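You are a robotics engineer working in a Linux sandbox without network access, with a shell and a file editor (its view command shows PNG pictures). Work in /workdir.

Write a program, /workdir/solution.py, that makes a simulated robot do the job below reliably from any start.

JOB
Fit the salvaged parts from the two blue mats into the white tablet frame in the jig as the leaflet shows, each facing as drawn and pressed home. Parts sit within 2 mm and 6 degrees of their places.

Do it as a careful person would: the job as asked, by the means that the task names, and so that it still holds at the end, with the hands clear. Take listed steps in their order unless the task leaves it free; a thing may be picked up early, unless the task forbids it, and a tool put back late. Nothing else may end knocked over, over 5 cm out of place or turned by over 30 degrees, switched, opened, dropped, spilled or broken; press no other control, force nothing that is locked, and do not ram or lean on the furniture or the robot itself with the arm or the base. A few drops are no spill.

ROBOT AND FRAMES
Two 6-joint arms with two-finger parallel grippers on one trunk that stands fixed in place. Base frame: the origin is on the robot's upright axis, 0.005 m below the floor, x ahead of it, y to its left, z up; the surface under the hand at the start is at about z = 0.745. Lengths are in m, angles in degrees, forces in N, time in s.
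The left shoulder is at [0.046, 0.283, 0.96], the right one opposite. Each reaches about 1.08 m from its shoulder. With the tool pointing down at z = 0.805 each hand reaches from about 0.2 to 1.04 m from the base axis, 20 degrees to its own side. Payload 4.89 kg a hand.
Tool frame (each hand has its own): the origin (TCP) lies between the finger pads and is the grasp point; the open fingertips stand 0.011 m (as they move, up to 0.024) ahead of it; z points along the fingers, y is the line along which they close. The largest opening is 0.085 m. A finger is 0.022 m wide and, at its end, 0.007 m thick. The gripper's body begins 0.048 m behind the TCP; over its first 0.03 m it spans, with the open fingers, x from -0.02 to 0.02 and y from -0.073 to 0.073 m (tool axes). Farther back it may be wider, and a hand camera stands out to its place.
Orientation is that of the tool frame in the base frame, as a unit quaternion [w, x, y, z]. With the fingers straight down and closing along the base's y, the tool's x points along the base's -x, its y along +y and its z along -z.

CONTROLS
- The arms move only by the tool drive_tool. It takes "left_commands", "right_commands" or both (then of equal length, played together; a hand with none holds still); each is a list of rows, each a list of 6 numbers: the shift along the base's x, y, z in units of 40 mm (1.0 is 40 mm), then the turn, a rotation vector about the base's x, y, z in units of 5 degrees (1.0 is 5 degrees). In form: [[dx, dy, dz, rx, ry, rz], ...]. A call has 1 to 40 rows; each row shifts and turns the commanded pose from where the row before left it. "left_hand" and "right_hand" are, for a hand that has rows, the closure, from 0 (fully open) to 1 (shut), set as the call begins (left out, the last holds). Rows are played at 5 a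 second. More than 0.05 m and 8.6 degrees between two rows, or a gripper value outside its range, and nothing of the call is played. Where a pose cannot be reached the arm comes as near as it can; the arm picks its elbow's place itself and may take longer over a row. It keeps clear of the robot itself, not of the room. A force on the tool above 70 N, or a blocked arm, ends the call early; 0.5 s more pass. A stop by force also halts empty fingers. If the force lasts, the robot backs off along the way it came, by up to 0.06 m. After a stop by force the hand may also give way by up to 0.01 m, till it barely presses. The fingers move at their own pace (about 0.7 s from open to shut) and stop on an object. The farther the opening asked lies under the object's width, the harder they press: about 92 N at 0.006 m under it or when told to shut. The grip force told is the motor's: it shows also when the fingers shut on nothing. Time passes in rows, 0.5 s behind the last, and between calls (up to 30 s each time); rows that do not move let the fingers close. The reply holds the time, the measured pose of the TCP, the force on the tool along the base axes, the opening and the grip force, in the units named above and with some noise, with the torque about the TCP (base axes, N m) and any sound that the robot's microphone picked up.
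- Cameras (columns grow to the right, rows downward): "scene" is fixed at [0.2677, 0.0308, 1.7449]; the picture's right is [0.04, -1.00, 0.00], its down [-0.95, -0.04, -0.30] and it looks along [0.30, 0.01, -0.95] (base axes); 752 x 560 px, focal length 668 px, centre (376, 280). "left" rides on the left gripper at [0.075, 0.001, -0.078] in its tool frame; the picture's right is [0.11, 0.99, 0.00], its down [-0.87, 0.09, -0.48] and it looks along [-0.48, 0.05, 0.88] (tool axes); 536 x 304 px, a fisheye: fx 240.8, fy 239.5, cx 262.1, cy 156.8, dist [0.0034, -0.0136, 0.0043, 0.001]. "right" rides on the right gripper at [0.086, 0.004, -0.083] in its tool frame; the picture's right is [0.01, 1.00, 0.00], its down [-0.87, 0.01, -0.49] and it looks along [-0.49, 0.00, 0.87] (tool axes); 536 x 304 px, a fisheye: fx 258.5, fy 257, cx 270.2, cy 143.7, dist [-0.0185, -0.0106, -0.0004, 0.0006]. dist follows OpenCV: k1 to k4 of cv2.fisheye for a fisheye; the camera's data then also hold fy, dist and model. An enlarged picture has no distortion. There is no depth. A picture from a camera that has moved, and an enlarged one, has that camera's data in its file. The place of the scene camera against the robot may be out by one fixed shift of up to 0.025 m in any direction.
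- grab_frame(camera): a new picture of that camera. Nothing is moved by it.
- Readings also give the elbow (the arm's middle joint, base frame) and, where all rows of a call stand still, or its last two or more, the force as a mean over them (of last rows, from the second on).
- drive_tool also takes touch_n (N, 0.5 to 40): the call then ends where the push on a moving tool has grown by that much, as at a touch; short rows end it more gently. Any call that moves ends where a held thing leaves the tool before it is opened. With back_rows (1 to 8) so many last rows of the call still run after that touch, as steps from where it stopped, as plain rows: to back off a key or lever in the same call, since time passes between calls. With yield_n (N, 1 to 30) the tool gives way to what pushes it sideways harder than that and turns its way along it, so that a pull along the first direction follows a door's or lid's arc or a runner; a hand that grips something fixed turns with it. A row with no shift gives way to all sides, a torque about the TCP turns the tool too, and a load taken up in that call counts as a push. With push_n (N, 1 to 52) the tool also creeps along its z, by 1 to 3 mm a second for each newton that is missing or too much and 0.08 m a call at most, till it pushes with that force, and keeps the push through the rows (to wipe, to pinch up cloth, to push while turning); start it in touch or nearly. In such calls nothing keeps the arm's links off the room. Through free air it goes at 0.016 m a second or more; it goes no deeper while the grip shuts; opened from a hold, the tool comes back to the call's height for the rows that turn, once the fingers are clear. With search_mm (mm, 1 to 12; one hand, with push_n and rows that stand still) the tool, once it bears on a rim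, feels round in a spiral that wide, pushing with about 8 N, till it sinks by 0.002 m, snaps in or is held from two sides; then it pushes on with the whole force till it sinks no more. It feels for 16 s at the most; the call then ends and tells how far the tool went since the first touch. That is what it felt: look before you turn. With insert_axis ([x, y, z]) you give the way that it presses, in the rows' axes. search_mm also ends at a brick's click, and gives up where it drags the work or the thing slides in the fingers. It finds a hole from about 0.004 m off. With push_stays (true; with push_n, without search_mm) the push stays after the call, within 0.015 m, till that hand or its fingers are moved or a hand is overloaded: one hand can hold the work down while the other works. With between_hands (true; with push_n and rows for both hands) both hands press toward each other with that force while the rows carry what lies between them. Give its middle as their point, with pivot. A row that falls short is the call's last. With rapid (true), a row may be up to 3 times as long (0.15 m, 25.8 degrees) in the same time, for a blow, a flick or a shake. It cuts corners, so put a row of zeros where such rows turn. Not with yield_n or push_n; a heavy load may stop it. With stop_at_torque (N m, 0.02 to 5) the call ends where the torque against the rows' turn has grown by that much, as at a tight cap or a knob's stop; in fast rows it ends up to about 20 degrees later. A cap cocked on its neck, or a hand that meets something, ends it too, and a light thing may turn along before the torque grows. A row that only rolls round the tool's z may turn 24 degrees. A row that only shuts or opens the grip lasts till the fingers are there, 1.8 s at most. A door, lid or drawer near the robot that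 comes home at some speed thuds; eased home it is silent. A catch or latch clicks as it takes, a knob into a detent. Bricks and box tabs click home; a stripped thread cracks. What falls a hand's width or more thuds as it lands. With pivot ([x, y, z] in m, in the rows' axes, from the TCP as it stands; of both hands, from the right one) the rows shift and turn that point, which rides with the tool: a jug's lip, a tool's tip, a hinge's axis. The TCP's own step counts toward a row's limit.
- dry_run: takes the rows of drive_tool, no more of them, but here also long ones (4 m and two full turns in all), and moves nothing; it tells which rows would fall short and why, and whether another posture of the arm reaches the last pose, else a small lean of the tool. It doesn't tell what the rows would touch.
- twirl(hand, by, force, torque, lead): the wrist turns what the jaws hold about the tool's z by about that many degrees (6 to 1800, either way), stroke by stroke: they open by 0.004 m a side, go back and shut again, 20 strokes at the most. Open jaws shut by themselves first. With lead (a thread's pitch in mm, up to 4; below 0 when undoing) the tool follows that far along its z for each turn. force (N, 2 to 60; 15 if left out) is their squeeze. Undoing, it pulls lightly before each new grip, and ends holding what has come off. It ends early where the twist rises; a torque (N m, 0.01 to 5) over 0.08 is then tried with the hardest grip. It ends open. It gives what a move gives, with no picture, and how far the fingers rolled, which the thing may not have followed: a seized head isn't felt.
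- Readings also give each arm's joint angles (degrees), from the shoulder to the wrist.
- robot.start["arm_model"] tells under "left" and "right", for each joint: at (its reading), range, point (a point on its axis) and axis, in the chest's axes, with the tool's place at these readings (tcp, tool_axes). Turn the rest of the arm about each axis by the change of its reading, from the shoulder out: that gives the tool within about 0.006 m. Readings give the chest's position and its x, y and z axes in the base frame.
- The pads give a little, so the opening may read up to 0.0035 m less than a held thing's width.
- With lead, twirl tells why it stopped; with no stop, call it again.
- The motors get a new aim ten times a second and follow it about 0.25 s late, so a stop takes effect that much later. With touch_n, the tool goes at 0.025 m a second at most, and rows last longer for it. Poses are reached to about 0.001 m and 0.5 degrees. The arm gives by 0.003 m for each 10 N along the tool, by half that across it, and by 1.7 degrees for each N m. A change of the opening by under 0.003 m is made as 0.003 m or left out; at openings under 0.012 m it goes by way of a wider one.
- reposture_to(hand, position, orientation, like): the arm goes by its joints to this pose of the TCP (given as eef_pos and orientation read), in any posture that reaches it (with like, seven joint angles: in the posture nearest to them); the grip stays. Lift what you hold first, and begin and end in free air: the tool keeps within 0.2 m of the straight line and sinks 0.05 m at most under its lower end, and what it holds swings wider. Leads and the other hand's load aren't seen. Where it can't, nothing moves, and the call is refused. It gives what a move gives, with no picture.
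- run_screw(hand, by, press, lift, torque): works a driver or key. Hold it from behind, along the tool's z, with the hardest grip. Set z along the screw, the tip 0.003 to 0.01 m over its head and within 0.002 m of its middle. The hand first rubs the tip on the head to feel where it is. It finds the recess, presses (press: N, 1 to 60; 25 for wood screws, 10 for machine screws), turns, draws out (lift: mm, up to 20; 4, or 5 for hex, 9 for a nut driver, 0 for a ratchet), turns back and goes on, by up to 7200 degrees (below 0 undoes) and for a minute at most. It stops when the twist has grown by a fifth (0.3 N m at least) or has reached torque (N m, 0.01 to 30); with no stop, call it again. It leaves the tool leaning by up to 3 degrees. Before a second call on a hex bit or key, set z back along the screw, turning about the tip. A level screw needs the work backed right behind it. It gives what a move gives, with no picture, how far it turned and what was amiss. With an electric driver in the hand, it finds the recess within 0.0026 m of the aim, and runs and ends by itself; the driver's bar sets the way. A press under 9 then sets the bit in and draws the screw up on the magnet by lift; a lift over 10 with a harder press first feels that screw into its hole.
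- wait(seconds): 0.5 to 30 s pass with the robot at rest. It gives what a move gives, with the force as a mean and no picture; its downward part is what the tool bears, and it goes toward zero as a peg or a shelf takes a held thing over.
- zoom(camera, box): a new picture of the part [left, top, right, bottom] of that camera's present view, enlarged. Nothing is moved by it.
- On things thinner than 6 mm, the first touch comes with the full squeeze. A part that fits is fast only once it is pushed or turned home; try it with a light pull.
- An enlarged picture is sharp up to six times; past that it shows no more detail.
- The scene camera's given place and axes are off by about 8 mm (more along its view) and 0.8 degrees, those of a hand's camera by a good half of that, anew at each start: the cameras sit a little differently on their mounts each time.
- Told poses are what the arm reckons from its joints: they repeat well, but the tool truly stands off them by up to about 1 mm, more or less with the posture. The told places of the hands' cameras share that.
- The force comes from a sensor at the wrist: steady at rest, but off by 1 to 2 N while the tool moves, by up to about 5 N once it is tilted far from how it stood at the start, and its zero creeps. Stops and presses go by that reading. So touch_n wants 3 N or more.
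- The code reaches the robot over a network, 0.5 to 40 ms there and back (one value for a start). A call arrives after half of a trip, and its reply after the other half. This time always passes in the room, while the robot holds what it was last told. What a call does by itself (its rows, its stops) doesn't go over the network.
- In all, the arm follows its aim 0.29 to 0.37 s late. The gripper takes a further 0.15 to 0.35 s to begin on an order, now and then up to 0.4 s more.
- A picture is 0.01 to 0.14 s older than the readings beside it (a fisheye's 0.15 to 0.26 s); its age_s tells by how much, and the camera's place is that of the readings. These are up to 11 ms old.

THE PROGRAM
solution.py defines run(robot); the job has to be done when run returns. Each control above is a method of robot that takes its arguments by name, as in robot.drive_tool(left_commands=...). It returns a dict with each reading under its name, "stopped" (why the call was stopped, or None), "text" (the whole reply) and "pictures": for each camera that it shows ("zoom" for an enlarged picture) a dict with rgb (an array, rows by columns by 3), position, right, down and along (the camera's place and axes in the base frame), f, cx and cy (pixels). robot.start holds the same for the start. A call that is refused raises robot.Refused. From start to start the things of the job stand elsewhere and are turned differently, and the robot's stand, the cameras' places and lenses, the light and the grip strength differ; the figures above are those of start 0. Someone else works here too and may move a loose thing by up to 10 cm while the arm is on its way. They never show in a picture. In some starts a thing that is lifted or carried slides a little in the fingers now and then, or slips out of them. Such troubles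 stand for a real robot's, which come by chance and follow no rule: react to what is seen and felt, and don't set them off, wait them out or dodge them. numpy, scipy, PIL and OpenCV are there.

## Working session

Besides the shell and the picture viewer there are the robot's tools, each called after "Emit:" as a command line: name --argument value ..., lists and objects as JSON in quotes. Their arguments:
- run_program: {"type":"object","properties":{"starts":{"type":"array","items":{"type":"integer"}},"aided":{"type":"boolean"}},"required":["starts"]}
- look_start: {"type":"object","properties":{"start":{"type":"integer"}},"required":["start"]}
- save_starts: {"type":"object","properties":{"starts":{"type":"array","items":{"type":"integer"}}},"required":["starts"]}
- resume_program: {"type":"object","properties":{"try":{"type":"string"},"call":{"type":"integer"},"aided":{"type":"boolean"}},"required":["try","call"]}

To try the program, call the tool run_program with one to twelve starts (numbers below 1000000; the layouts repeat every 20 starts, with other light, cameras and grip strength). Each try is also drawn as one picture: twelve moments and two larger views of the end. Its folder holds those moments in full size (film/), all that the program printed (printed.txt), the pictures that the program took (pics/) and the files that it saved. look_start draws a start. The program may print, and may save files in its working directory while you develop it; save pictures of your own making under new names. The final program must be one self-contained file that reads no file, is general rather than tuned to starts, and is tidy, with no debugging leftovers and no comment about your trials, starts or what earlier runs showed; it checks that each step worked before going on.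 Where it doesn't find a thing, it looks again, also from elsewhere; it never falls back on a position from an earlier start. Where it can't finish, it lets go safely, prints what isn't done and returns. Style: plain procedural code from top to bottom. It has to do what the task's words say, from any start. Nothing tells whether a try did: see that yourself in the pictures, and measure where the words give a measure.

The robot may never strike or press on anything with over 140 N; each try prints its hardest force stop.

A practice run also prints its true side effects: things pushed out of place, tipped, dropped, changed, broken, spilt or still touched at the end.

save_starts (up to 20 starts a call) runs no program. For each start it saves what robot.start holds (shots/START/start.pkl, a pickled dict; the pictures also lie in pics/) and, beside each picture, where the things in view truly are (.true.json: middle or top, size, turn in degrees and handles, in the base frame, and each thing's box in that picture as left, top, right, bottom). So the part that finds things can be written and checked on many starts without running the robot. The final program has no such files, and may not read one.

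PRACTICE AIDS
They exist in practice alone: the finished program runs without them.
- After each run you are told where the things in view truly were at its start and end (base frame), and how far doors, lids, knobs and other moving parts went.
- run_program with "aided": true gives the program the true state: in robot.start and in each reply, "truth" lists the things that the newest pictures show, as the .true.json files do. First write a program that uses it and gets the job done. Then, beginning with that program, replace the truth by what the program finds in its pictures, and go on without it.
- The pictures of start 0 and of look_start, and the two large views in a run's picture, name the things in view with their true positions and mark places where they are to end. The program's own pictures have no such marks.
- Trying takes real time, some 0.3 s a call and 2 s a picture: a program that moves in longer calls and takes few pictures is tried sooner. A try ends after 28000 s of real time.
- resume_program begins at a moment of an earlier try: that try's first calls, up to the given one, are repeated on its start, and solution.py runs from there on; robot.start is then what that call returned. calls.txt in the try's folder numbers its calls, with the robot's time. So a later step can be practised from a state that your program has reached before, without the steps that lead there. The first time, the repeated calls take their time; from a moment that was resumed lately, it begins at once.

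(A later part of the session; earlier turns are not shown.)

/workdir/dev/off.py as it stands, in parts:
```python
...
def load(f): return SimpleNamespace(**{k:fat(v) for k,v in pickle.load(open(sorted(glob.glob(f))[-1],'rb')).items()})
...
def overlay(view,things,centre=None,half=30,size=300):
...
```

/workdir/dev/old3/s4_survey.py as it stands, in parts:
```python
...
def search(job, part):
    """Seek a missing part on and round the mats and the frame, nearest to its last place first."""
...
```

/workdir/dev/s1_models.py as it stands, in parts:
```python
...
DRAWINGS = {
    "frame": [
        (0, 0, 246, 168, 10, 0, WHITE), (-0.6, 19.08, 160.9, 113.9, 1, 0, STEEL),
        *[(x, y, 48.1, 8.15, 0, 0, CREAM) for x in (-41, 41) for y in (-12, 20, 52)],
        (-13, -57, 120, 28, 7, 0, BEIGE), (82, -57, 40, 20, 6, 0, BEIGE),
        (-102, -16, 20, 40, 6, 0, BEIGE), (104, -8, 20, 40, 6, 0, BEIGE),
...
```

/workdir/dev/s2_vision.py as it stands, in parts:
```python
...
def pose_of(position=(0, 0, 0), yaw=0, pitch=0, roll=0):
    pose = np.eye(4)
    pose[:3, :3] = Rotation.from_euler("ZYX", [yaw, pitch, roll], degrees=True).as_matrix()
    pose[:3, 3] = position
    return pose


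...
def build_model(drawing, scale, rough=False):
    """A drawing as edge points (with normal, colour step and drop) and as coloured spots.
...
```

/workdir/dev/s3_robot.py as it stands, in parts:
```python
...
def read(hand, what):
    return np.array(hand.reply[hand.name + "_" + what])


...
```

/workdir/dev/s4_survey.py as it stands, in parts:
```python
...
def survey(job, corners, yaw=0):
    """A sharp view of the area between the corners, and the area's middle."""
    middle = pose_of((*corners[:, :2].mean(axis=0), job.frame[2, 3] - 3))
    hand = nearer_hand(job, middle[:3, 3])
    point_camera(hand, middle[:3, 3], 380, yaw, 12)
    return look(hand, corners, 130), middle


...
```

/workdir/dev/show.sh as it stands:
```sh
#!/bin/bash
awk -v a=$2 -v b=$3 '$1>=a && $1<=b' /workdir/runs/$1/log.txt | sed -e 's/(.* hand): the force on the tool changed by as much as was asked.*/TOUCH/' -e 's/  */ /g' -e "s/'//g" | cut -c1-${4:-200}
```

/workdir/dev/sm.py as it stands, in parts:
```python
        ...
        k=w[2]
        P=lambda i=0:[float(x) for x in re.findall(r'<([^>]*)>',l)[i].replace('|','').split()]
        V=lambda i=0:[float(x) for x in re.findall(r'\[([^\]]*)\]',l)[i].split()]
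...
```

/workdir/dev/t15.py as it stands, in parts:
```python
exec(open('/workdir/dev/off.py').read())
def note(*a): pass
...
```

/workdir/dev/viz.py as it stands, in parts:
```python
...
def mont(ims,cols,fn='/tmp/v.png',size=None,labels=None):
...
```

```bash
cd /workdir/dev && grep -h " spot " ../runs/028_start141/log.txt; ls ../runs/028_start141 | head -30; python3 sm.py ../runs/028_start141 | cut -c1-400
```

```text
44 74 spot battery 0.939 <714.15 560.83 755.63 | -102.44 0.20 -0.28>
50 86 spot battery 0.936 <706.81 465.72 755.02 | -78.77 -0.12 -0.02>
50 86 spot main board 0.856 <598.77 515.05 755.45 | 121.21 -0.07 -0.06>
50 86 spot charging board 0.806 <517.25 568.10 755.67 | 153.91 0.09 -0.25>
50 86 spot speaker 0.966 <521.36 513.57 755.39 | -85.59 -0.00 0.08>
50 86 spot speaker 0.909 <798.75 -8.10 755.88 | 171.10 -0.15 0.37>
50 86 spot flex link 0.547 <661.61 -35.33 754.21 | 71.14 0.46 -0.00>
50 86 spot aerial block 0.936 <749.63 -130.78 755.01 | -79.63 -0.01 0.24>
50 86 spot narrow board 0.735 <816.99 -96.59 754.90 | -95.12 -0.11 0.01>
50 86 spot buzzer motor 0.901 <604.76 -118.55 753.87 | -79.87 -0.06 0.64>
50 86 spot headphone jack 0.876 <591.84 -45.98 754.12 | 111.58 0.08 -0.05>
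50 86 spot camera module 0.911 <674.86 -120.40 753.52 | 10.36 0.19 -0.05>
50 86 spot long shield can 0.958 <729.98 -17.71 754.33 | -114.51 -0.05 -0.08>
50 86 spot square shield can 0.982 <746.03 -69.29 755.34 | -152.82 0.01 0.19>
50 86 spot side key 0.816 <757.09 27.32 754.34 | -79.84 2.67 -0.00>
calls.txt
film
film.png
k0044_survey.pkl
k0050_examine_battery.pkl
k0057_see_charging_board.pkl
k0059_see_charging_board.pkl
k0077_change_charging_board.pkl
k0083_examine_charging_board.pkl
k0095_hover_charging_board.pkl
k0103_see_charging_board.pkl
k0117_see_main_board.pkl
k0119_see_main_board.pkl
k0135_change_main_board.pkl
k0141_examine_main_board.pkl
k0153_hover_main_board.pkl
k0161_see_main_board.pkl
k0176_see_square_shield_can.pkl
k0178_see_square_shield_can.pkl
k0195_change_square_shield_can.pkl
k0201_examine_square_shield_can.pkl
k0214_examine_square_shield_can.pkl
k0226_hover_square_shield_can.pkl
k0234_see_square_shield_can.pkl
k0245_see_long_shield_can.pkl
k0247_see_long_shield_can.pkl
k0263_change_long_shield_can.pkl
k0269_examine_long_shield_can.pkl
k0281_hover_long_shield_can.pkl
k0289_see_long_shield_can.pkl
../runs/028_start141
espot:flex 0.547 
  55 chargi l g16/3.6 DROP e{8° -32,-68,4 e1} 
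    83 l0>seat(25,-0,180,25 c21) g16/0.1 L3.1 *snap P25 
 115 main   l g19/3.2 DROP e{0° -164,-84,-12 e1} 
    141 l0>seat(-51,0,180,0 c6) g13/4.1 L2.0 *snap P25 
 173 square r g13/2.4 DROP e{0° 132,-15,-1 e0} 
    201 l0>seat(0,0,0,0 c7) g0/-1.6 w-7.6 MISS e{0° 132,-15,-1 e0} 
    214 l0>seat(0,0,0,0 c17) g16/1.9 L1.4 *snap P8 
 243 long   l g19/2.7 DROP e{16° 176,3,-5 e1} 
    269 l0>seat(-10,0,0,25 c15) g16/-0.1 L2.1 *snap P14 
 299 flex   l g15/5.2 DROP e{179° 97,-62,4 e0} 
    325 SLIDE e{166° 101,-41,4 e1} 
    336 l2>bay(-8,0,180,0 c23) g64/0.7 w-9.0 MISS e{4° 103,-36,2 e0} 
    353 l0>seat(0,13,90,0 c16) g3/-0.6 w-7.1 MISS e{5° 93,-28,2 e1} 
    366 l0>seat(-25,0,0,25 c24) g14/-1.7 F0.97(2.2,1.2,-0.2) *snap L0.5 
 389 headph l g43/4.4 DROP e{none} 
    415 l2>bay(0,0,180,0 c12) g0/3.3 w-6.6 MISS ee{none} 
    436 l2>bay(0,0,180,0 c13) g44/3.9 e{180° -0,15,3 e0} 
    454 TIP2 g15/-1.3 e{0° -14,17,3 e1} 
    477 l0>seat(0,0,180,0 c7) g46/3.2 L1.9 *snap P38 
 510 side   l q0.39 GONE ee{0° -300,-142,0 e456} 
    527 l0>seat(-0,-10,90,25 c23) g62/-1.4 w-2.6 MISS e{0° -300,-142,0 e453} 
    544 l0>seat(-0,-15,90,25 c22) g63/-1.0 w-2.6 MISS e{0° -300,-142,0 e450} 
    561 l0>seat(-0,-10,90,25 c26) g63/-1.5 w-2.6 MISS e{0° -300,-142,0 e455} 
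    577 SLIDE e{0° -300,-142,0 e457} 
    588 l0>seat(-0,-3,90,25 c19) g24/-1.3 w-2.6 MISS e{0° -300,-142,0 e450} 
    604 l0>seat(-0,-12,90,25 c19) g63/-0.6 w-2.6 MISS e{0° -300,-142,0 e454} 
    621 l0>seat(-0,-10,90,25 c26) g62/-0.9 w-2.6 MISS e{0° -300,-142,0 e448} 
    638 SLIDE e{0° -300,-142,0 e455} 
    649 l0>seat(-0,-10,90,25 c18) g63/-0.3 w-2.6 MISS e{0° -300,-142,0 e462} 
    666 l0>seat(-0,-8,90,25 c19) g62/-0.6 w-2.6 MISS e{0° -300,-142,0 e467} 
    683 l0>seat(-0,-3,90,25 c40) g18/-5.2 w-4.1 MISS e{0° -300,-142,0 e465} 
    695 SLIDE ee{0° -300,-142,0 e467} 
    715 SLIDE e{0° -300,-142,0 e458} 
    726 SLIDE ee{0° -300,-142,0 e460} 
    746 SLIDE eee{0° -300,-142,0 e458} 
    772 SLIDE ee{0° -300,-142,0 e467} 
    792 SLIDE e{0° -300,-142,0 e461} 
    803 SLIDE ee{0° -300,-142,0 e458} 
    823 SLIDE e{0° -300,-142,0 e467} 
    834 SLIDE eee{0° -300,-142,0 e458} 
    860 SLIDE ee{0° -300,-142,0 e467} 
    880 SLIDE eee{0° -300,-142,0 e467} 
    906 SLIDE GAVEUP Traceback (most recent call last): 
 914 camera l g15/4.3 DROP e{180° 45,4,3 e1} 
    940 l2>bay(0,0,180,0 c16) g36/1.8 e{180° 0,15,3 e0} 
    959 TIP2 g20/-0.0 e{0° -19,14,3 e1} 
    982 l0>seat(0,0,0,0 c7) g16/4.6 F0.52(1.8,-1.4,0.2) FA h1.0(1.1,0.1) L0.7 *snap P12 
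1014 aerial l g18/3.1 DROP e{0° -2,26,2 e1} 
    1040 l0>seat(0,0,0,0 c7) g18/2.3 L1.3 *snap P13 
1070 buzzer l g14/3.8 DROP e{0° 172,-27,-7 e1} 
    1096 l0>seat(0,0,0,0 c8) g14/4.1 L0.8 *snap P15 
1125 narrow r q0.59 q0.56 t5.2 g17/9.2 DROP e{0° 277,79,-7 e1} 
    1155 r0>bay(-0,-10,90,0 c20) g13/2.7 e{0° 0,15,2 e1} 
    1175 l0>seat(0,0,90,0 c8) g18/5.1 h0.4(-0.2,-0.6) L0.5 *snap P14 
1206 speake l g18/3.7 DROP e{0° -331,-127,-6 e0} 
    1234 l0>seat(0,0,0,0 c6) g14/3.8 L1.6 P53 flat0.2 
1277 speake r g18/3.8 DROP e{14° 156,38,-8 e0} 
    1305 l0>seat(2,0,0,0 c15) g16/4.3 L2.1 P50 flat0.1 
1348 batter l g13/3.5 DROP e{0° -200,39,-11 e0} 
    1374 l0>seat(-0,-24,90,0 c14) g2/-0.3 w-7.4 MISS e{0° -199,37,-11 e1} 
    1387 l0>seat(0,0,90,0 c10) g1/0.1 w-7.0 MISS e{0° -201,38,-11 e1} 
    1400 l0>seat(-0,-18,90,25 c45) g5/-4.2 w-8.5 MISS e{0° -204,38,-11 e1} 
    1417 SLIDE e{0° -193,21,-11 e1} 
    1428 l0>seat(0,0,90,0 c7) g19/3.3 L3.0 P52 flat0.3 
1472 batter l g14/2.8 DROP e{2° -86,28,7 e0} 
    1498 l0>seat(0,0,90,0 c8) g14/5.0 L3.8 P54 flat0.3 real 2618.688 cpu 551.667 
```

```bash
cd /workdir/dev && python3 sm.py ../runs/028_start127 ../runs/028_start155 ../runs/028_start154 | cut -c1-330
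```

```text
../runs/028_start127
espot:aerial 0.409 e
  67 chargi r g20/3.5 DROP e{180° 173,-209,-10 e1} 
    99 l2>bay(0,0,90,0 c12) g16/3.0 e{180° 0,15,2 e0} 
    120 TIP2 g19/-2.5 e{0° -11,18,2 e1} 
    144 l0>seat(0,0,90,0 c7) g20/3.6 h0.7(0.4,-1.1) L0.8 *snap P1 
 174 main   r g20/3.4 DROP e{8° 78,-88,7 e1} 
    202 l0>seat(-53,0,0,0 c7) g19/7.4 L5.1 *snap P1 
 230 square l g21/3.3 DROP e{180° -219,34,-16 e0} 
    256 l2>bay(0,0,180,0 c11) g16/2.5 MISS e{180° -216,38,-16 e0} 
    270 l2>bay(0,0,180,0 c18) g15/2.6 MISS e{180° -215,41,-16 e0} 
    284 l2>bay(0,12,90,0 c25) g19/2.2 SLIP e{180° -207,55,-16 e1} 
    303 l2>bay(0,0,180,0 c11) g20/2.3 MISS e{180° -207,53,-16 e0} 
    317 l2>bay(0,12,90,0 c16) STOP@322 g2/0.2 w-6.7 MISS e{180° -206,51,-16 e0} 
    330 l2>bay(0,0,180,0 c19) g15/2.5 MISS e{180° -207,50,-16 e0} 
    344 SLIDE e{180° -207,50,-16 e0} 
    355 l2>bay(0,0,180,0 c11) g15/2.3 MISS e{180° -205,54,-16 e0} 
    369 l2>bay(0,9,90,0 c15) g16/2.5 MISS e{180° -202,53,-16 e0} 
    383 l2>bay(0,9,90,0 c21) g20/2.5 MISS e{180° -204,49,-16 e1} 
    397 SLIDE e{180° -204,49,-16 e1} 
    408 l2>bay(0,2,90,0 c14) g20/2.2 MISS e{180° -203,50,-16 e0} 
    422 l2>bay(0,12,90,0 c16) g10/0.2 w-3.9 MISS e{180° -198,48,-16 e0} 
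    439 l2>bay(0,12,90,0 c22) g17/2.7 e{178° -0,15,2 e0} 
    459 TIP2 g20/-2.8 e{2° -14,19,1 e0} 
    483 l0>seat(0,0,0,0 c7) g19/3.0 F1.00(1.2,3.5,0.0) L2.1 *snap P6 
 513 long   l g20/3.4 DROP eeS0.39 eS0.54 eS0.44 eS0.77 eS0.52 eS0.78 e{36° -150,-15,-10 e74} 
    612 l2>bay(10,-0,180,25 c23) g0/0.1 w-7.9 MISS eeeee{36° -150,-15,-10 e70} 
    654 l2>bay(-7,0,0,25 c35) g0/-2.7 w-7.1 MISS eeeee{36° -150,-15,-10 e71} 
    696 l2>bay(10,-0,180,25 c41) g0/-2.0 w-7.1 MISS eeeeeS0.75 e{36° -150,-15,-10 e69} 
    749 SLIDE ee{36° -150,-15,-10 e0} 
    769 l0>seat(-20,0,0,0 c21) g20/1.4 F0.51(5.0,1.4,-2.2) FA h0.5(-0.1,-0.0) L0.8 R[0.1 0.2 5] eeeee{1° -51,-58,6 e28} 
    828 l1>bay(0,0,180,0 c13) g15/21.8 w-2.6 MISS eeeeeS0.64 e{1° -51,-58,6 e96} 
    879 l2>bay(7,-0,180,25 c22) g0/-2.8 w-7.5 MISS eeeee{1° -51,-58,6 e96} 
    921 l2>bay(-7,0,0,25 c28) g0/-2.7 w-7.9 MISS eeeee{1° -51,-58,6 e96} 
    963 SLIDE eeeee{1° -52,-57,6 e98} 
    1003 l2>bay(7,-0,180,25 c23) g0/-2.3 w-7.9 MISS eeeee{1° -55,-57,6 e96} 
    1043 l2>bay(-6,0,180,0 c19) g20/1.5 w-3.9 MISS eeeeeS0.72 e{1° -51,-58,6 e98} 
    1100 l2>bay(10,-0,180,25 c35) g0/-2.4 w-7.1 MISS eeeee{1° -53,-57,6 e96} 
    1142 SLIDE eeeeeS0.74 e{1° -51,-57,6 e96} 
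    1193 l2>bay(7,-0,180,25 c22) g0/-2.2 w-7.1 MISS eeeee{1° -52,-57,6 e98} 
    1235 l2>bay(-7,0,0,25 c28) g0/-2.7 w-7.9 MISS eeee{1° -52,-57,6 e98} 
    1270 l2>bay(7,-0,180,25 c35) g0/-2.0 w-7.1 MISS eeeee{1° -51,-58,6 e97} 
    1313 SLIDE eeeee{1° -51,-58,6 e98} 
    1353 l2>bay(7,-0,180,25 c23) g0/-2.0 w-7.5 MISS eeeee{1° -51,-58,6 e96} 
    1395 l2>bay(-7,0,0,25 c29) g0/-2.4 w-7.5 MISS eeeee{1° -51,-58,6 e98} 
    1437 l2>bay(13,-0,180,25 c35) g0/-2.4 w-7.9 MISS eeeee{1° -53,-57,6 e96} 
    1477 SLIDE eeeeeS0.76 e{1° -51,-57,6 e97} 
    1528 l2>bay(0,16,90,0 c19) g2/1.8 w-5.2 MISS eeeee{1° -51,-57,6 e96} 
    1570 l2>bay(7,-0,180,25 c23) g0/-2.5 w-7.9 MISS GAVEUP Traceback (most recent call last): 
1582 flex   l g20/4.3 DROP e{14° -52,-39,6 e0} 
    1611 l0>seat(8,0,0,0 c13) g20/1.4 h0.6(0.8,-0.1) L0.4 *snap P26 
1646 headph l g20/3.5 DROP e{0° -256,-60,-13 e1} 
    1675 l0>seat(0,0,0,0 c5) g20/4.4 L0.9 *snap P7 
1704 side   l q0.62 g6/-11.5 DROP ee{0° 317,-252,2 e430} 
    1734 SLIDE e{0° 317,-252,2 e417} 
    1745 SLIDE e{0° 317,-252,2 e419} 
    1756 SLIDE e{0° 317,-252,2 e424} 
    1767 SLIDE e{0° 317,-252,2 e421} 
    1778 SLIDE e{0° 317,-252,2 e419} 
    1789 SLIDE eeeee{0° 317,-252,2 e533} 
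    1827 SLIDE e{0° 317,-252,2 e530} 
    1838 SLIDE e{0° 317,-252,2 e523} 
    1849 SLIDE e{0° 317,-252,2 e520} 
    1860 SLIDE e{0° 317,-252,2 e524} 
    1871 SLIDE e{0° 317,-252,2 e521} 
    1882 SLIDE e{0° 317,-252,2 e523} 
    1893 SLIDE e{0° 317,-252,2 e510} 
    1904 SLIDE e{0° 317,-252,2 e513} 
    1915 SLIDE e{0° 317,-252,2 e522} 
    1926 SLIDE e{0° 317,-252,2 e514} 
    1937 SLIDE e{0° 317,-252,2 e524} 
    1948 SLIDE e{0° 317,-252,2 e509} 
    1959 SLIDE e{0° 317,-252,2 e519} 
    1970 SLIDE e{0° 317,-252,2 e508} 
    1981 SLIDE e{0° 317,-252,2 e519} 
    1992 SLIDE e{0° 317,-252,2 e505} 
    2003 SLIDE GAVEUP Traceback (most recent call last): 
2013 camera l g21/3.9 DROP eex{150° -163,1,-13 e1} 
    2050 l2>bay(0,7,90,0 c17) g18/4.2 e{179° -0,14,3 e0} 
    2069 TIP2 g20/-0.1 eeexxS0.23 S0.19 S0.31 eS0.33 eS0.19 S0.28 S0.21 S0.00 S0.08 S0.00 S0.29 S0.24 S0.29 Traceback (most recent call last): real 5410.834 cpu 1868.327 
../runs/028_start155
e
  58 chargi l g25/4.3 DROP e{0° -161,-96,-12 e1} 
    84 l0>seat(0,0,90,0 c7) g3/-8.3 w-6.7 MISS e{0° -161,-96,-12 e1} 
    97 l0>seat(0,0,0,0 c9) g0/-6.0 w-7.6 MISS e{0° -161,-96,-12 e1} 
    110 l0>seat(0,0,90,0 c17) g3/-8.3 w-6.7 MISS e{0° -161,-96,-12 e1} 
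    123 SLIDE e{0° -180,-91,-12 e0} 
    134 l0>seat(0,0,90,0 c7) g20/3.4 L2.7 *snap P31 
 167 main   l g21/3.1 DROP e{0° -317,-53,-0 e1} 
    193 l0>seat(-49,0,180,0 c6) g26/4.3 SLIP e{13° -139,-52,2 e0} 
    211 l0>seat(-49,0,0,0 c15) g24/1.2 w-4.4 MISS e{14° -138,-53,2 e0} 
    228 l0>seat(-49,0,0,0 c21) g12/2.0 w-2.1 h0.3(-1.2,-0.4) s0.0(0.0,-0.0) L4.8 *snap P22 
 261 square r g21/3.1 DROP e{0° 274,-27,-8 e1} 
    287 r0>seat(0,0,0,0 c8) g0/1.4 w-9.8 MISS xe{0° 265,-93,-8 e0} 
    305 r0>seat(0,0,0,0 c8) g21/1.2 L1.0 *snap P14 
 335 long   r g21/2.6 DROP e{0° 219,6,-9 e0} 
    361 r0>seat(0,0,90,0 c8) g1/-0.3 w-6.5 MISS e{0° 224,3,-9 e0} 
    374 r0>seat(0,0,90,0 c14) g20/2.0 L2.0 q0.59 R[3.5 8.6 -88] e{14° -41,-40,5 e1} 
    401 l0>seat(0,0,90,0 c15) g1/0.6 w-9.1 MISS e{22° -40,-40,5 e0} 
    414 l0>seat(-0,-10,90,25 c22) g20/-2.5 L2.0 *snap P13 
 445 flex   r g20/4.8 DROP e{180° 197,-64,-9 e1} 
    471 l2>bay(4,-0,180,0 c15) g19/2.8 e{180° -0,15,2 e1} 
    491 TIP2 g21/-4.2 e{180° 21,10,2 e1} 
    514 TIP2 g19/-4.3 e{90° -3,15,6 e0} 
    537 TIP1 g26/10.5 e{0° -4,15,2 e1} 
    560 l0>seat(0,0,90,0 c7) g25/3.0 h0.6(-0.1,-0.1) L2.8 *snap P7 
 589 headph l g48/3.8 DROP e{180° -25,-125,-11 e0} 
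    615 l2>bay(0,0,180,0 c12) g14/3.5 e{180° 0,16,3 e0} 
    633 TIP2 g26/-1.5 e{0° -18,15,3 e1} 
    656 l0>seat(0,0,0,0 c7) g48/4.5 L0.8 *snap P12 
 685 side   l g68/3.6 DROP e{0° -264,-108,-8 e0} 
    707 l0>bay(0,7,90,0 c15) g68/4.2 e{0° 0,15,3 e0} 
    725 l0>seat(0,0,90,0 c7) g69/4.1 L1.9 *snap P6 *pop *snap P0 
 754 camera l g12/4.2 DROP e{0° -6,27,3 e1} 
    783 l0>seat(0,0,0,0 c7) g40/3.9 h0.6(0.2,0.2) L0.4 *snap P-0 
 811 aerial r g22/3.2 SLIP e{0° 134,-13,1 e1} 
    836 l0>bay(0,0,90,0 c14) g21/3.3 e{0° 1,16,2 e0} 
    856 l0>seat(0,0,0,0 c7) g26/2.3 L1.2 *snap P-1 
 885 buzzer l q0.17 GONE e{180° 265,-131,-7 e0} 
    895 l2>bay(-9,0,180,0 c21) g29/0.8 w-1.0 MISS e{180° 264,-130,-7 e0} 
    910 l2>bay(0,4,90,0 c21) g30/3.6 e{180° -1,16,3 e0} 
    929 TIP2 g26/-2.7 eexS0.02 S0.07 S0.04 S0.19 S0.48 S0.00 S0.10 S0.00 S0.11 S0.00 S0.11 S0.21 S0.15 S0.09 S0.33 S0.11 S0.00 S0.00 S0.21 S0.00 S0.06 S0.04 S0.00 S0.00 S0.00 S0.02 S0.21 S0.00 S0.00 S0.05 S0.33 S0.41 S0.00 S0.00 S0.00 S0.00 S0.00 S0.22 S0.00 S0.00 {90° -7,15,7 e0} 
    1183 TIP1 g22/8.8 e{0° -9,14,3 e0} 
    1206 l0>seat(0,0,0,0 c8) g31/3.5 DROP e{0° 9,18,3 e1} 
    1226 l0>seat(0,0,0,0 c8) g20/4.7 L1.4 *snap P2 
1254 narrow r g21/3.7 DROP e{0° 249,36,-8 e0} 
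    1280 r0>seat(0,0,90,0 c8) g21/2.3 STUCK e{0° 247,35,-8 e1} 
    1297 r0>seat(0,0,90,0 c17) g21/2.1 L2.1 *snap P13 
1328 speake l g20/3.6 DROP e{none} 
    1354 l0>seat(0,0,0,0 c6) g0/-2.9 w-6.7 MISS e{none} 
    1367 l0>bay(0,0,90,0 c14) g0/-3.3 w-7.6 MISS e{none} 
    1380 l0>seat(0,0,0,0 c16) g0/-3.2 w-7.4 MISS e{none} 
    1393 SLIDE e{180° -184,-35,-11 e0} 
    1404 l0>seat(0,0,0,0 c6) g21/4.2 L2.5 R[1.1 -0.0 0] P53 flat1.7 R[1.0 0.0 0] P54 flat1.8 e{174° -95,-15,3 e0} 
    1476 l0>seat(0,0,0,0 c7) g20/3.6 F0.17(-1.4,1.0,-0.2) *thud FA h0.5(-0.3,-0.1) L1.7 F0.80(-0.5,1.3,4.3) R[1.0 0.5 -0] P53 flat1.4 R[1.0 0.2 1] P51 flat0.7 e{173° -95,-15,4 e0} 
1551 speake l g20/2.5 F1.00(-2.1,-2.3,-0.2) h0.9(-1.5,-0.1) L4.4 F0.96(-3.3,-3.2,0.6) R[2.4 0.5 1] e{173° -96,-16,3 e3} 
    1576 l0>seat(0,0,180,0 c14) g0/3.5 w-7.1 MISS e{172° -98,-16,3 e1} 
    1588 l0>seat(0,0,180,0 c20) g21/2.9 F0.13(-0.1,-3.8,0.9) FA L1.5 P52 flat0.2 
1635 speake r g21/3.7 DROP e{26° 269,114,0 e1} 
    1661 r0>seat(-10,0,0,25 c13) g24/3.9 F0.98(-0.5,-4.2,0.5) h0.5(-0.5,0.2) L5.2 P51 flat0.0 
1706 batter l g21/4.2 DROP e{14° -151,3,-11 e0} 
    1732 l0>seat(0,23,90,0 c25) g21/3.9 STUCK e{14° -151,3,-11 e1} 
    1749 l0>seat(-0,-2,90,25 c33) g21/-0.2 STUCK e{14° -150,2,-11 e1} 
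    1766 l0>seat(0,15,90,0 c35) g21/3.7 STUCK e{14° -149,2,-11 e0} 
    1783 SLIDE e{14° -150,2,-11 e1} 
    1794 l0>seat(0,23,90,0 c24) g21/3.9 STUCK e{14° -149,2,-11 e0} 
    1811 l0>seat(0,31,90,0 c32) g22/3.9 F0.21(1.7,1.8,0.0) FA the frame is not to be seen e{0° -38,19,-1 e0} 
    1837 l0>seat(0,0,90,0 c7) g21/4.8 F0.16(1.1,-0.2,-2.3) FA the frame is not to be seen e{0° -39,18,-1 e0} 
    1863 l0>seat(0,0,90,0 c7) g21/4.8 F0.19(1.1,0.2,-2.4) FA the frame is not to be seen e{0° -39,19,-1 e1} 
    1888 l0>seat(0,0,90,0 c7) g21/5.2 F0.18(1.0,0.2,-2.5) FA the frame is not to be seen e{0° -39,18,-1 e1} 
    1913 l0>seat(0,0,90,0 c7) g21/4.4 F0.29(0.8,-2.6,-2.3) FA the frame is not to be seen e{0° -38,19,-1 e0} 
    1939 l0>seat(0,0,90,0 c7) g20/5.0 F0.18(0.9,0.1,-2.4) FA the frame is not to be seen e{0° -39,18,-1 e0} 
    1965 l0>seat(0,0,90,0 c7) g21/4.9 F0.21(0.9,0.4,-2.5) FA SLIP e{2° -35,16,-1 e0} 
    1987 l0>seat(0,0,90,0 c7) g21/4.4 F0.31(0.8,-2.7,-2.3) SLIP e{5° -15,-16,-1 e9} 
    2006 r0>seat(0,0,-90,0 c11) g20/5.3 F0.44(0.7,0.4,-1.1) FA the frame is not to be seen e{0° -39,26,0 e0} 
    2033 r0>seat(0,0,-90,0 c11) g21/4.2 F0.44(0.7,0.1,-1.7) FA the frame is not to be seen e{0° -39,19,-1 e1} 
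    2060 l0>seat(0,0,90,0 c7) g20/4.9 F0.20(1.2,-1.9,-2.4) FA the frame is not to be seen e{0° -39,18,-1 e0} 
    2085 l0>seat(0,0,90,0 c7) g21/4.7 F0.24(1.0,-1.5,-2.5) FA the frame is not to be seen e{0° -38,19,-1 e0} 
    2111 l0>seat(0,0,90,0 c7) g21/4.9 F0.22(1.4,-2.6,-2.1) FA the frame is not to be seen e{0° -39,17,-1 e1} 
    2137 l0>seat(0,0,90,0 c7) g20/4.7 F0.17(0.8,-0.9,-2.2) *thud SLIP e{6° -2,-19,-1 e0} 
    2156 l0>seat(0,0,90,0 c7) g20/6.4 F0.20(1.0,-0.3,-2.2) FA the frame is not to be seen e{0° -40,17,-1 e1} 
    2181 l0>seat(0,0,90,0 c7) g21/4.8 F0.29(1.1,-2.7,-2.2) FA the frame is not to be seen Traceback (most recent call last): real 4161.334 cpu 852.642 
../runs/028_start154
e
  60 chargi r g17/3.8 DROP e{20° 234,-40,-11 e1} 
    88 r0>seat(0,0,-90,0 c15) g21/3.6 h0.5(0.4,0.1) L-0.5 *snap P20 
 120 main   l g21/3.4 DROP e{3° -223,104,-9 e1} 
    146 l0>seat(0,0,0,0 c21) g20/5.0 L3.7 *snap P20 
 178 square r g17/2.8 DROP e{none} 
    204 r2>bay(5,-0,180,0 c16) g17/3.6 e{179° 2,16,2 e1} 
    224 TIP2 g1/-2.8 w-8.7 MISS ee{179° 3,36,1 e0} 
    252 TIP2 g16/-3.2 SLIP e{1° 3,5,1 e0} 
    277 l0>seat(0,0,0,0 c8) g17/1.8 F1.00(-2.9,-0.1,0.6) *snap L0.6 
 301 long   r g17/2.7 DROP e{18° 196,-94,-6 e1} 
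    327 r0>seat(-10,0,0,25 c15) g17/0.6 L3.0 *snap P1 
 354 flex   r g17/4.4 DROP e{6° 134,-128,-11 e1} 
    380 r0>seat(8,0,0,0 c13) g22/3.1 SLIP e{0° 111,-151,-12 e2} 
    398 r0>seat(8,0,0,0 c13) g18/2.5 h0.9(-1.2,0.1) L0.6 R[-0.2 -0.2 -4] *snap P18 
 429 headph r g34/4.6 DROP e{90° -3,-132,-8 e1} 
    455 l1>bay(0,0,180,0 c12) g57/10.1 e{90° 0,16,5 e0} 
    475 TIP1 g17/9.6 e{179° -3,18,3 e1} 
    498 TIP2 g17/0.3 e{89° -3,18,5 e1} 
    521 TIP1 g16/8.9 e{1° -2,17,3 e0} 
    544 l0>seat(0,0,0,0 c8) g34/3.8 F0.50(-1.9,3.9,0.1) FA L-0.2 F0.99(-1.6,2.2,-0.5) P52 *snap P21 
 599 side   l g55/4.0 DROP e{0° -302,78,-6 e1} 
    623 l0>seat(0,0,90,0 c6) g55/3.9 F0.98(1.0,-2.6,0.7) L3.5 *snap P15 
 649 camera r g24/4.5 DROP e{0° 155,-129,-11 e2} 
    675 l0>seat(0,0,0,0 c8) g24/4.2 L1.5 *snap P49 
 712 aerial r g17/3.4 DROP e{1° -3,-9,2 e1} 
    739 l0>seat(-0,-10,90,25 c15) g22/-0.8 F1.00(-3.8,2.3,-0.3) *snap L0.6 
 763 buzzer r g17/4.2 DROP e{180° 177,-158,-0 e1} 
    789 r2>bay(0,0,180,0 c15) g17/3.8 e{179° 1,15,3 e0} 
    808 TIP2 g17/-2.0 eexS0.25 S0.25 S0.04 S0.00 S0.12 S0.03 S0.00 S0.00 S0.00 S0.03 S0.33 xS0.28 S0.00 S0.00 S0.06 S0.00 S0.00 S0.00 S0.10 S0.00 S0.00 S0.00 S0.00 S0.00 S0.00 S0.04 S0.00 S0.00 S0.00 S0.00 S0.54 S0.05 S0.00 S0.00 S0.00 S0.00 S0.01 S0.09 S0.01 S0.05 {90° -6,19,8 e1} 
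    1066 TIP1 g17/10.9 SLIP exS0.15 S0.24 S0.11 S0.06 S0.14 S0.00 S0.00 S0.00 S0.00 S0.14 S0.30 xS0.25 S0.00 S0.04 S0.00 S0.00 S0.00 S0.00 S0.12 S0.11 S0.00 S0.00 S0.00 S0.00 S0.00 S0.03 S0.00 S0.00 S0.00 S0.32 S0.08 S0.04 S0.00 S0.00 S0.00 S0.00 S0.00 S0.00 S0.07 S0.05 {90° -6,17,8 e0} 
    1322 TIP1 g17/10.1 e{1° -7,21,3 e1} 
    1345 l0>seat(0,0,0,0 c9) g17/3.2 L1.0 *snap P30 
1380 narrow r g16/3.0 DROP e{26° 347,-89,-7 e2} 
    1408 r0>bay(7,-0,180,25 c23) g30/0.9 e{1° 1,15,1 e1} 
    1427 l0>seat(0,0,90,0 c9) g17/3.7 L2.6 *snap P13 
1459 speake l g16/3.6 DROP e{11° -318,98,-4 e0} 
    1487 l0>seat(0,0,0,0 c14) g17/3.3 L1.6 P51 flat-0.0 
1532 speake l g17/4.2 DROP e{6° -68,51,3 e1} 
    1560 l0>seat(0,0,0,0 c9) g17/3.4 L1.2 P52 flat0.1 
1603 batter l g21/2.6 DROP e{14° -118,120,0 e1} 
    1629 l0>seat(0,0,90,0 c8) g16/7.5 L3.4 P53 flat0.3 
1672 batter l g17/2.9 SLIP e{3° -78,128,4 e1} 
    1697 l0>seat(0,0,90,0 c8) g16/8.0 L3.8 P52 flat0.4 real 3464.854 cpu 1034.753 
```

```bash
cd /workdir/dev && grep -h " spot " ../runs/028_start127/log.txt; cat > a.py <<'E'
exec(open('/workdir/dev/off.py').read())
import re
ims=[]
for run in ('028_start141','028_start127'):
    d=load('/workdir/runs/%s/k*survey.pkl'%run)
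    things=[]
    for l in open('/workdir/runs/%s/log.txt'%run):
        if ' spot ' in l:
            name=re.search(r'spot (\D+) \d',l).group(1); p=[float(x) for x in re.findall(r'<([^>]*)>',l)[0].replace('|','').split()]
            things.append((build_model(DRAWINGS[name],d.scale),pose_of(p[:3],*p[3:])))
    for v,m in zip(d.views,d.middles):
        ims.append(overlay(v,things,m[:3,3],190,760))
mont(ims,2)
E
python3 a.py; cat viz.py
```

```text
48 74 spot battery 0.947 <683.90 -210.55 743.28 | 121.58 0.07 0.38>
55 89 spot battery 0.862 <653.89 -104.66 743.07 | 128.39 0.41 0.02>
55 89 spot main board 0.881 <575.52 -194.83 743.11 | -69.03 0.27 -0.09>
55 89 spot charging board 0.823 <479.79 -153.37 743.90 | -164.65 0.75 -0.56>
55 89 spot speaker 0.972 <503.89 -205.45 744.32 | -50.68 -0.07 0.41>
55 89 spot speaker 0.947 <633.88 430.32 745.08 | -27.14 0.16 -0.53>
55 89 spot flex link 0.919 <486.99 422.39 743.92 | -87.83 -0.42 0.51>
55 89 spot aerial block 0.409 <632.37 336.08 747.56 | -27.69 -0.60 0.06>
62 133 spot narrow board 0.732 <564.75 308.13 745.11 | -159.36 -0.40 -0.02>
62 133 spot buzzer motor 0.922 <427.27 346.02 744.15 | 2.07 -0.14 0.44>
62 133 spot headphone jack 0.906 <418.67 421.24 744.91 | -103.24 -0.11 0.07>
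62 133 spot camera module 0.927 <490.77 332.71 743.68 | 77.61 -0.11 0.55>
62 133 spot long shield can 0.994 <557.19 430.93 745.79 | -92.06 0.06 0.03>
62 133 spot square shield can 0.788 <560.52 373.86 746.34 | -175.59 0.43 0.11>
62 133 spot side key 0.744 <579.46 254.27 745.82 | -83.29 -2.12 -0.00>
import cv2,numpy as np,pickle
def mont(ims,cols,fn='/tmp/v.png',size=None,labels=None):
    out=[]
    for i,im in enumerate(ims):
        im=np.clip(im,0,255).astype(np.uint8)
        if im.ndim==2: im=np.dstack([im]*3)
        if size: 
            k=min(size[0]/im.shape[1],size[1]/im.shape[0]); im=cv2.resize(im,None,fx=k,fy=k,interpolation=cv2.INTER_AREA if k<1 else cv2.INTER_CUBIC)
        im=np.ascontiguousarray(im)
        if labels: cv2.putText(im,str(labels[i]),(2,12),0,0.42,(255,255,0),1)
        out.append(im)
    H=max(i.shape[0] for i in out);W=max(i.shape[1] for i in out)
    rows=(len(out)+cols-1)//cols
    M=np.zeros((rows*H,cols*W,3),np.uint8)
    for i,im in enumerate(out): M[i//cols*H:i//cols*H+im.shape[0],i%cols*W:i%cols*W+im.shape[1]]=im
    cv2.imwrite(fn,M[...,::-1])
```

View /tmp/v.png

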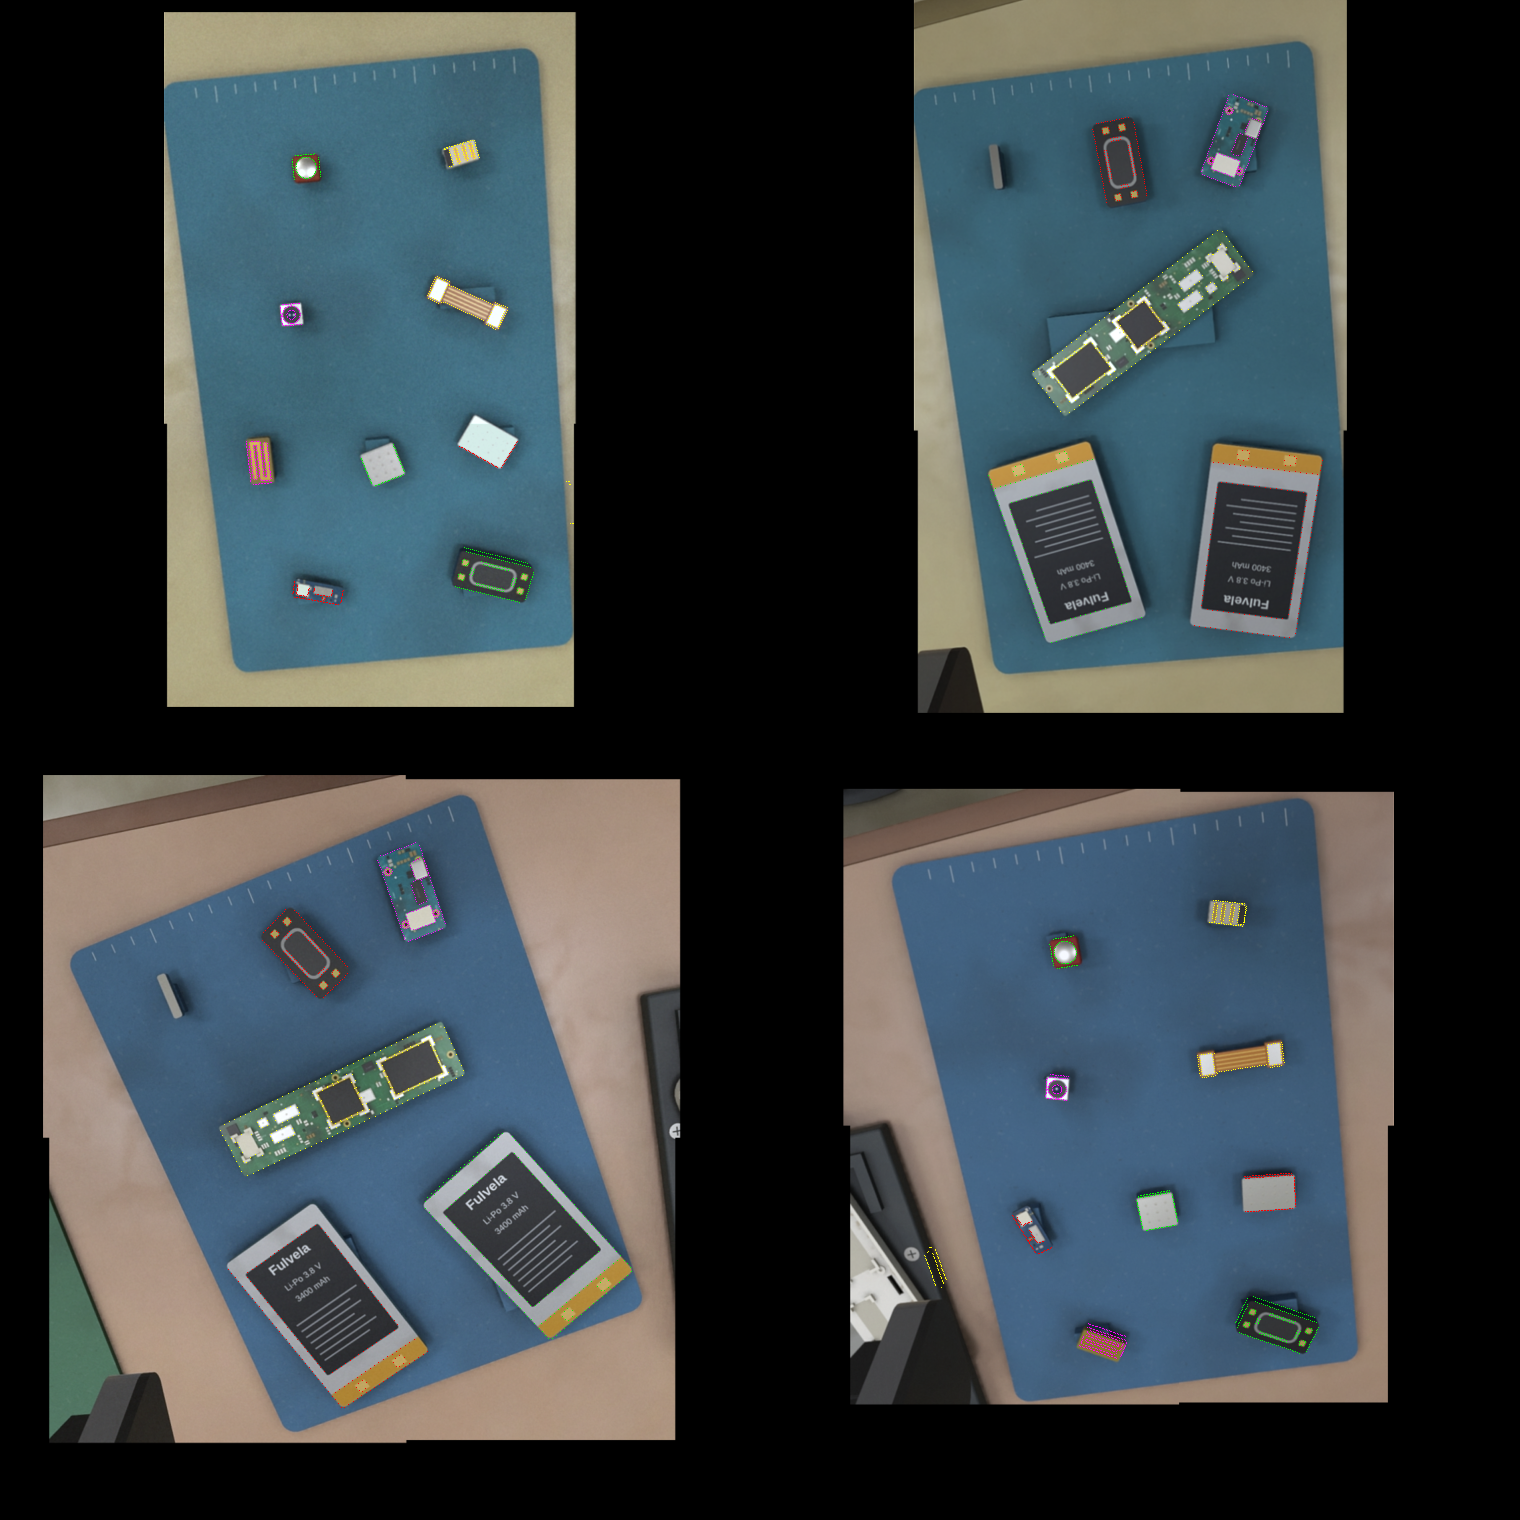

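```bash
cd /workdir/dev && ls ../runs/028_start155 | grep -E "examine_(speaker|buzzer)" | tr '\n' ' '; echo; ls ../runs/028_start127 | grep -E "examine_(camera|long)" | head -24| tr '\n' ' ';  ls ../runs/028_start127 | grep -E "examine_(camera)" | tr '\n' ' '; echo; ./show.sh 028_start155 1345 1356 | grep -v '  *\. '; ./show.sh 028_start155 1400 1404 | grep -v '  *\. '; ./show.sh 028_start155 945 975 | grep -v '  *\. '; ./show.sh 028_start127 2085 2125 | grep -v '  *\. ';  ./show.sh 028_start127 530 560 | grep -v '  *\. '; ./show.sh 028_start127 780 830 | grep -v '  *\. '
```

```text
k0895_examine_buzzer_motor.pkl k0910_examine_buzzer_motor.pkl k0929_examine_buzzer_motor.pkl k0952_examine_buzzer_motor.pkl k0963_examine_buzzer_motor.pkl k1206_examine_buzzer_motor.pkl k1226_examine_buzzer_motor.pkl k1354_examine_speaker.pkl k1367_examine_speaker.pkl k1380_examine_speaker.pkl k1393_examine_speaker.pkl k1404_examine_speaker.pkl k1476_examine_speaker.pkl k1551_examine_speaker.pkl k1576_examine_speaker.pkl k1588_examine_speaker.pkl k1661_examine_speaker.pkl 
k0540_examine_long_shield_can.pkl k0546_examine_long_shield_can.pkl k0557_examine_long_shield_can.pkl k0568_examine_long_shield_can.pkl k0579_examine_long_shield_can.pkl k0590_examine_long_shield_can.pkl k0601_examine_long_shield_can.pkl k0612_examine_long_shield_can.pkl k0625_examine_long_shield_can.pkl k0634_examine_long_shield_can.pkl k0640_examine_long_shield_can.pkl k0647_examine_long_shield_can.pkl k0654_examine_long_shield_can.pkl k0667_examine_long_shield_can.pkl k0676_examine_long_shield_can.pkl k0682_examine_long_shield_can.pkl k0689_examine_long_shield_can.pkl k0696_examine_long_shield_can.pkl k0709_examine_long_shield_can.pkl k0718_examine_long_shield_can.pkl k0725_examine_long_shield_can.pkl k0732_examine_long_shield_can.pkl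 k0738_examine_long_shield_can.pkl k0749_examine_long_shield_can.pkl k2042_examine_camera_module.pkl k2048_examine_camera_module.pkl k2069_examine_camera_module.pkl k2093_examine_camera_module.pkl k2104_examine_camera_module.pkl k2110_examine_camera_module.pkl k2135_examine_camera_module.pkl k2148_examine_camera_module.pkl 
1348 2567 change 0.948 [591.18 258.82 758.13]
1354 2583 examine 0 0.866 0.967 0.200 <592.65 256.17 746.51 | -115.11 0.00 0.00>
1354 2583 examine 1 0.728 0.362 -0.050 <595.78 262.77 732.21 | -25.23 0.00 0.00>
1354 2583 examine 2 0.865 0.958 0 <592.74 256.24 746.24 | -25.17 0.00 0.00>
1354 2583 TRUE none
1354 2583 ===== speaker left face 0 seat 6.155 <0.00 0.00 0.00 | 0.00 0.00 0.00>
1404 2704 examine 0 0.968 0.969 0.200 <595.39 276.26 746.77 | -115.10 0.00 0.00>
1404 2704 examine 1 0.615 0.715 -0.050 <592.41 269.75 732.53 | -25.31 0.00 0.00>
1404 2704 examine 2 0.953 0.956 0 <595.38 276.30 746.69 | -25.12 0.00 0.00>
1404 2704 TRUE tilt 180 face 0 at [-184. -35. -11.] err [0.39 0.26 1.1 ]
1404 2704 ===== speaker left face 0 seat 6.155 <0.00 0.00 0.00 | 0.00 0.00 0.00>
952 1826 examine 0 0.088 0.119 0.200 <653.88 105.76 755.20 | 2.79 0.00 0.00>
952 1826 examine 1 0.725 0.754 -0.050 <653.68 102.81 759.20 | 7.15 0.00 0.00>
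952 1826 examine 2 0.270 0.272 0 <653.71 105.73 763.49 | -82.03 -10.26 3.20>
956 1836 change 0.919 [656.18 104.08 758.18]
963 1855 examine 0 0.143 0.125 0.200 <653.04 107.68 769.14 | 95.53 -11.82 2.74>
963 1855 examine 1 0.650 0.814 -0.050 <653.78 102.83 759.09 | -172.88 0.00 0.00>
963 1855 examine 2 0.192 0.160 0 <653.28 107.53 756.02 | -83.91 11.95 -2.49>
966 1863 examine - 0.000 [ 510.86 -171.24 752.45]
972 1877 search buzzer motor [654.35 97.5 765.38] 0.026 <654.32 -38.99 758.46 | 92.96 0.14 0.18>
2093 5219 examine 0 0.214 0.208 0.200 <631.17 135.49 742.43 | -79.14 13.94 3.65>
2093 5219 examine 1 0.710 0.695 -0.050 <629.44 132.65 746.95 | 8.63 0.00 0.00>
2093 5219 examine 2 0.461 0.516 0 <636.56 139.54 740.16 | -139.55 0.00 0.00>
2098 5223 change 0.972 [573.1 285.15 744.7 ]
2098 5223 change 0.801 [630.1 133.15 744.7 ]
2098 5223 change 0.453 [560.1 308.15 744.7 ]
2104 5237 examine 0 0.312 0.333 0.200 <575.34 289.26 733.88 | 170.10 2.96 -14.74>
2104 5237 examine 1 0.168 0.315 -0.050 <569.24 287.23 752.68 | -12.47 0.00 0.00>
2104 5237 examine 2 0.388 0.586 0 <574.97 288.80 732.22 | -102.26 0.00 0.00>
2110 5251 examine 0 0.179 0.198 0.200 <630.90 134.62 742.37 | 102.82 0.00 0.00>
2110 5251 examine 1 0.719 0.675 -0.050 <629.34 132.57 747.06 | -171.19 0.00 0.00>
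2110 5251 examine 2 0.442 0.496 0 <636.37 139.77 740.74 | -140.96 0.00 0.00>
2112 5255 examine - 0.000 [560.1 308.15 740.22]
2114 5260 examine - 0.000 [491.12 332.49 740.22]
2119 5269 search camera module [630.55 129.14 752.45] 0.231 <570.23 243.91 735.28 | 100.61 0.28 -0.09>
2124 5276 search camera module [617.09 121.8 747.22] 0.193 <606.97 245.77 745.42 | 103.47 -0.02 -0.23>
530 1144 DROP 0.829
530 1144 PRINT Trying again: dev drop.
530 1144 ERR dev drop
534 1148 change 0.639 [549.22 253.04 745.58]
540 1166 examine 0 0.248 0.498 0 <565.16 236.13 735.31 | -159.76 0.00 0.00>
540 1166 examine 1 0.343 0.351 -0.050 <539.61 242.56 751.87 | -8.96 -11.29 -8.31>
540 1166 examine 2 0.573 0.549 -1 <549.78 251.26 733.49 | -103.67 -21.86 12.23>
546 1192 examine 0 -0.432 0.000 -1 <559.88 435.24 741.23 | 0.84 -5.11 -6.76>
546 1192 examine 1 0.303 0.450 -0.050 <583.40 475.60 734.93 | -178.00 0.00 0.00>
546 1192 examine 2 -0.352 0.000 0 <563.97 435.09 733.20 | 4.11 1.48 15.15>
551 1196 search long shield can [558.25 431.54 741.81] 0.399 <628.70 426.57 746.10 | -115.45 -0.07 -0.52>
557 1223 examine 0 0.246 0.258 0 <633.27 437.19 755.08 | -115.56 0.00 0.00>
557 1223 examine 1 0.052 0.000 -0.050 <629.76 425.81 733.82 | -1.62 0.00 0.00>
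557 1223 examine 2 0.265 0.346 -1 <633.27 437.50 754.07 | -114.84 0.00 0.00>
781 1868 frame again <616.97 121.80 746.64 | -67.60 1.05 -0.20>
784 1872 frame 1.000 <0.03 0.20 0.57 | 0.01 -0.10 0.16>
785 1872 hover 0.538 <-0.09 -0.01 -0.01 | -0.13 0.11 -0.00> grip 19.6
787 1876 landed <0.02 -0.19 0.79 | 0.30 0.09 -0.03> tips 2.218 [0.9 0.3 1.4] False
792 1882 frame 0.997 <0.00 -0.31 -0.27 | 0.09 -0.00 -0.05>
793 1882 see 0.912 <-0.03 0.06 0.94 | 5.04 -0.70 0.33>
793 1882 released <0.09 0.20 0.00 | 5.04 -0.70 0.33>
799 1896 examine 0 0.579 0.670 0 <524.17 146.73 733.67 | -67.29 -3.80 19.16>
799 1896 examine 1 0.698 0.846 -0.050 <520.59 132.38 758.60 | -67.41 0.00 0.00>
799 1896 examine 2 0.535 0.670 -1 <521.55 150.56 752.98 | -68.08 -1.56 -10.30>
802 1901 change 0.931 [543.79 144.54 744.56]
802 1901 change 0.425 [699.79 8.54 744.56]
802 1901 change 0.393 [597.79 -29.46 744.56]
802 1901 change 0.380 [639.79 -15.46 744.56]
808 1919 examine 0 0.243 0.742 0 <557.65 136.89 750.05 | -64.85 10.75 -13.74>
808 1919 examine 1 0.454 0.404 -0.050 <563.91 151.86 729.42 | -67.40 0.00 0.00>
808 1919 examine 2 0.468 0.665 -1 <525.27 142.49 752.86 | -66.41 0.95 -7.55>
814 1937 examine 0 0.428 0.841 -1 <718.05 -9.29 742.10 | 7.14 -0.32 12.97>
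814 1937 examine 1 0.507 0.598 -0.050 <686.69 16.70 733.81 | -157.37 0.00 0.00>
814 1937 examine 2 0.274 0.476 0 <718.08 -9.28 742.05 | -172.97 0.07 -12.50>
821 1960 examine 0 0.397 0.455 0 <594.88 -12.90 745.71 | -154.65 9.21 0.14>
821 1960 examine 1 0.583 0.693 -0.050 <608.66 -17.44 737.11 | -157.56 0.00 0.00>
821 1960 examine 2 0.427 0.455 -1 <594.41 -12.87 747.21 | -157.27 0.00 0.00>
828 1988 examine 0 -0.487 0.000 -1 <559.17 432.92 736.21 | -0.39 2.78 -4.94>
828 1988 examine 1 0.290 0.418 -0.050 <582.49 475.71 735.33 | -177.95 0.00 0.00>
828 1988 examine 2 -0.427 0.000 0 <564.32 432.24 735.61 | 0.91 -5.23 -15.34>
828 1988 TRUE tilt 1 face 1 at [-51. -58. 6.] err [-23.41 -14.62 13.76]
828 1988 ===== long shield can left face 1 bay 13.479 <0.00 0.00 0.00 | 180.00 0.00 0.00>
```

```bash
cd /workdir/dev && cat > a.py <<'E'
exec(open('/workdir/dev/off.py').read())
ims=[];lab=[]
for f in ('028_start155/k1404_ex*','028_start155/k1661_ex*','028_start155/k0952_ex*','028_start127/k2093_ex*','028_start127/k0540_ex*','028_start127/k0799_ex*','028_start127/k0612_ex*','028_start127/k0879_ex*'):
    d=load('/workdir/runs/'+f)
    for v in d.views: ims.append(overlay(v,[],d.place,32,250));lab.append(f[9:18])
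mont(ims,6,labels=lab)
E
python3 a.py
```

```text
(no output)
```

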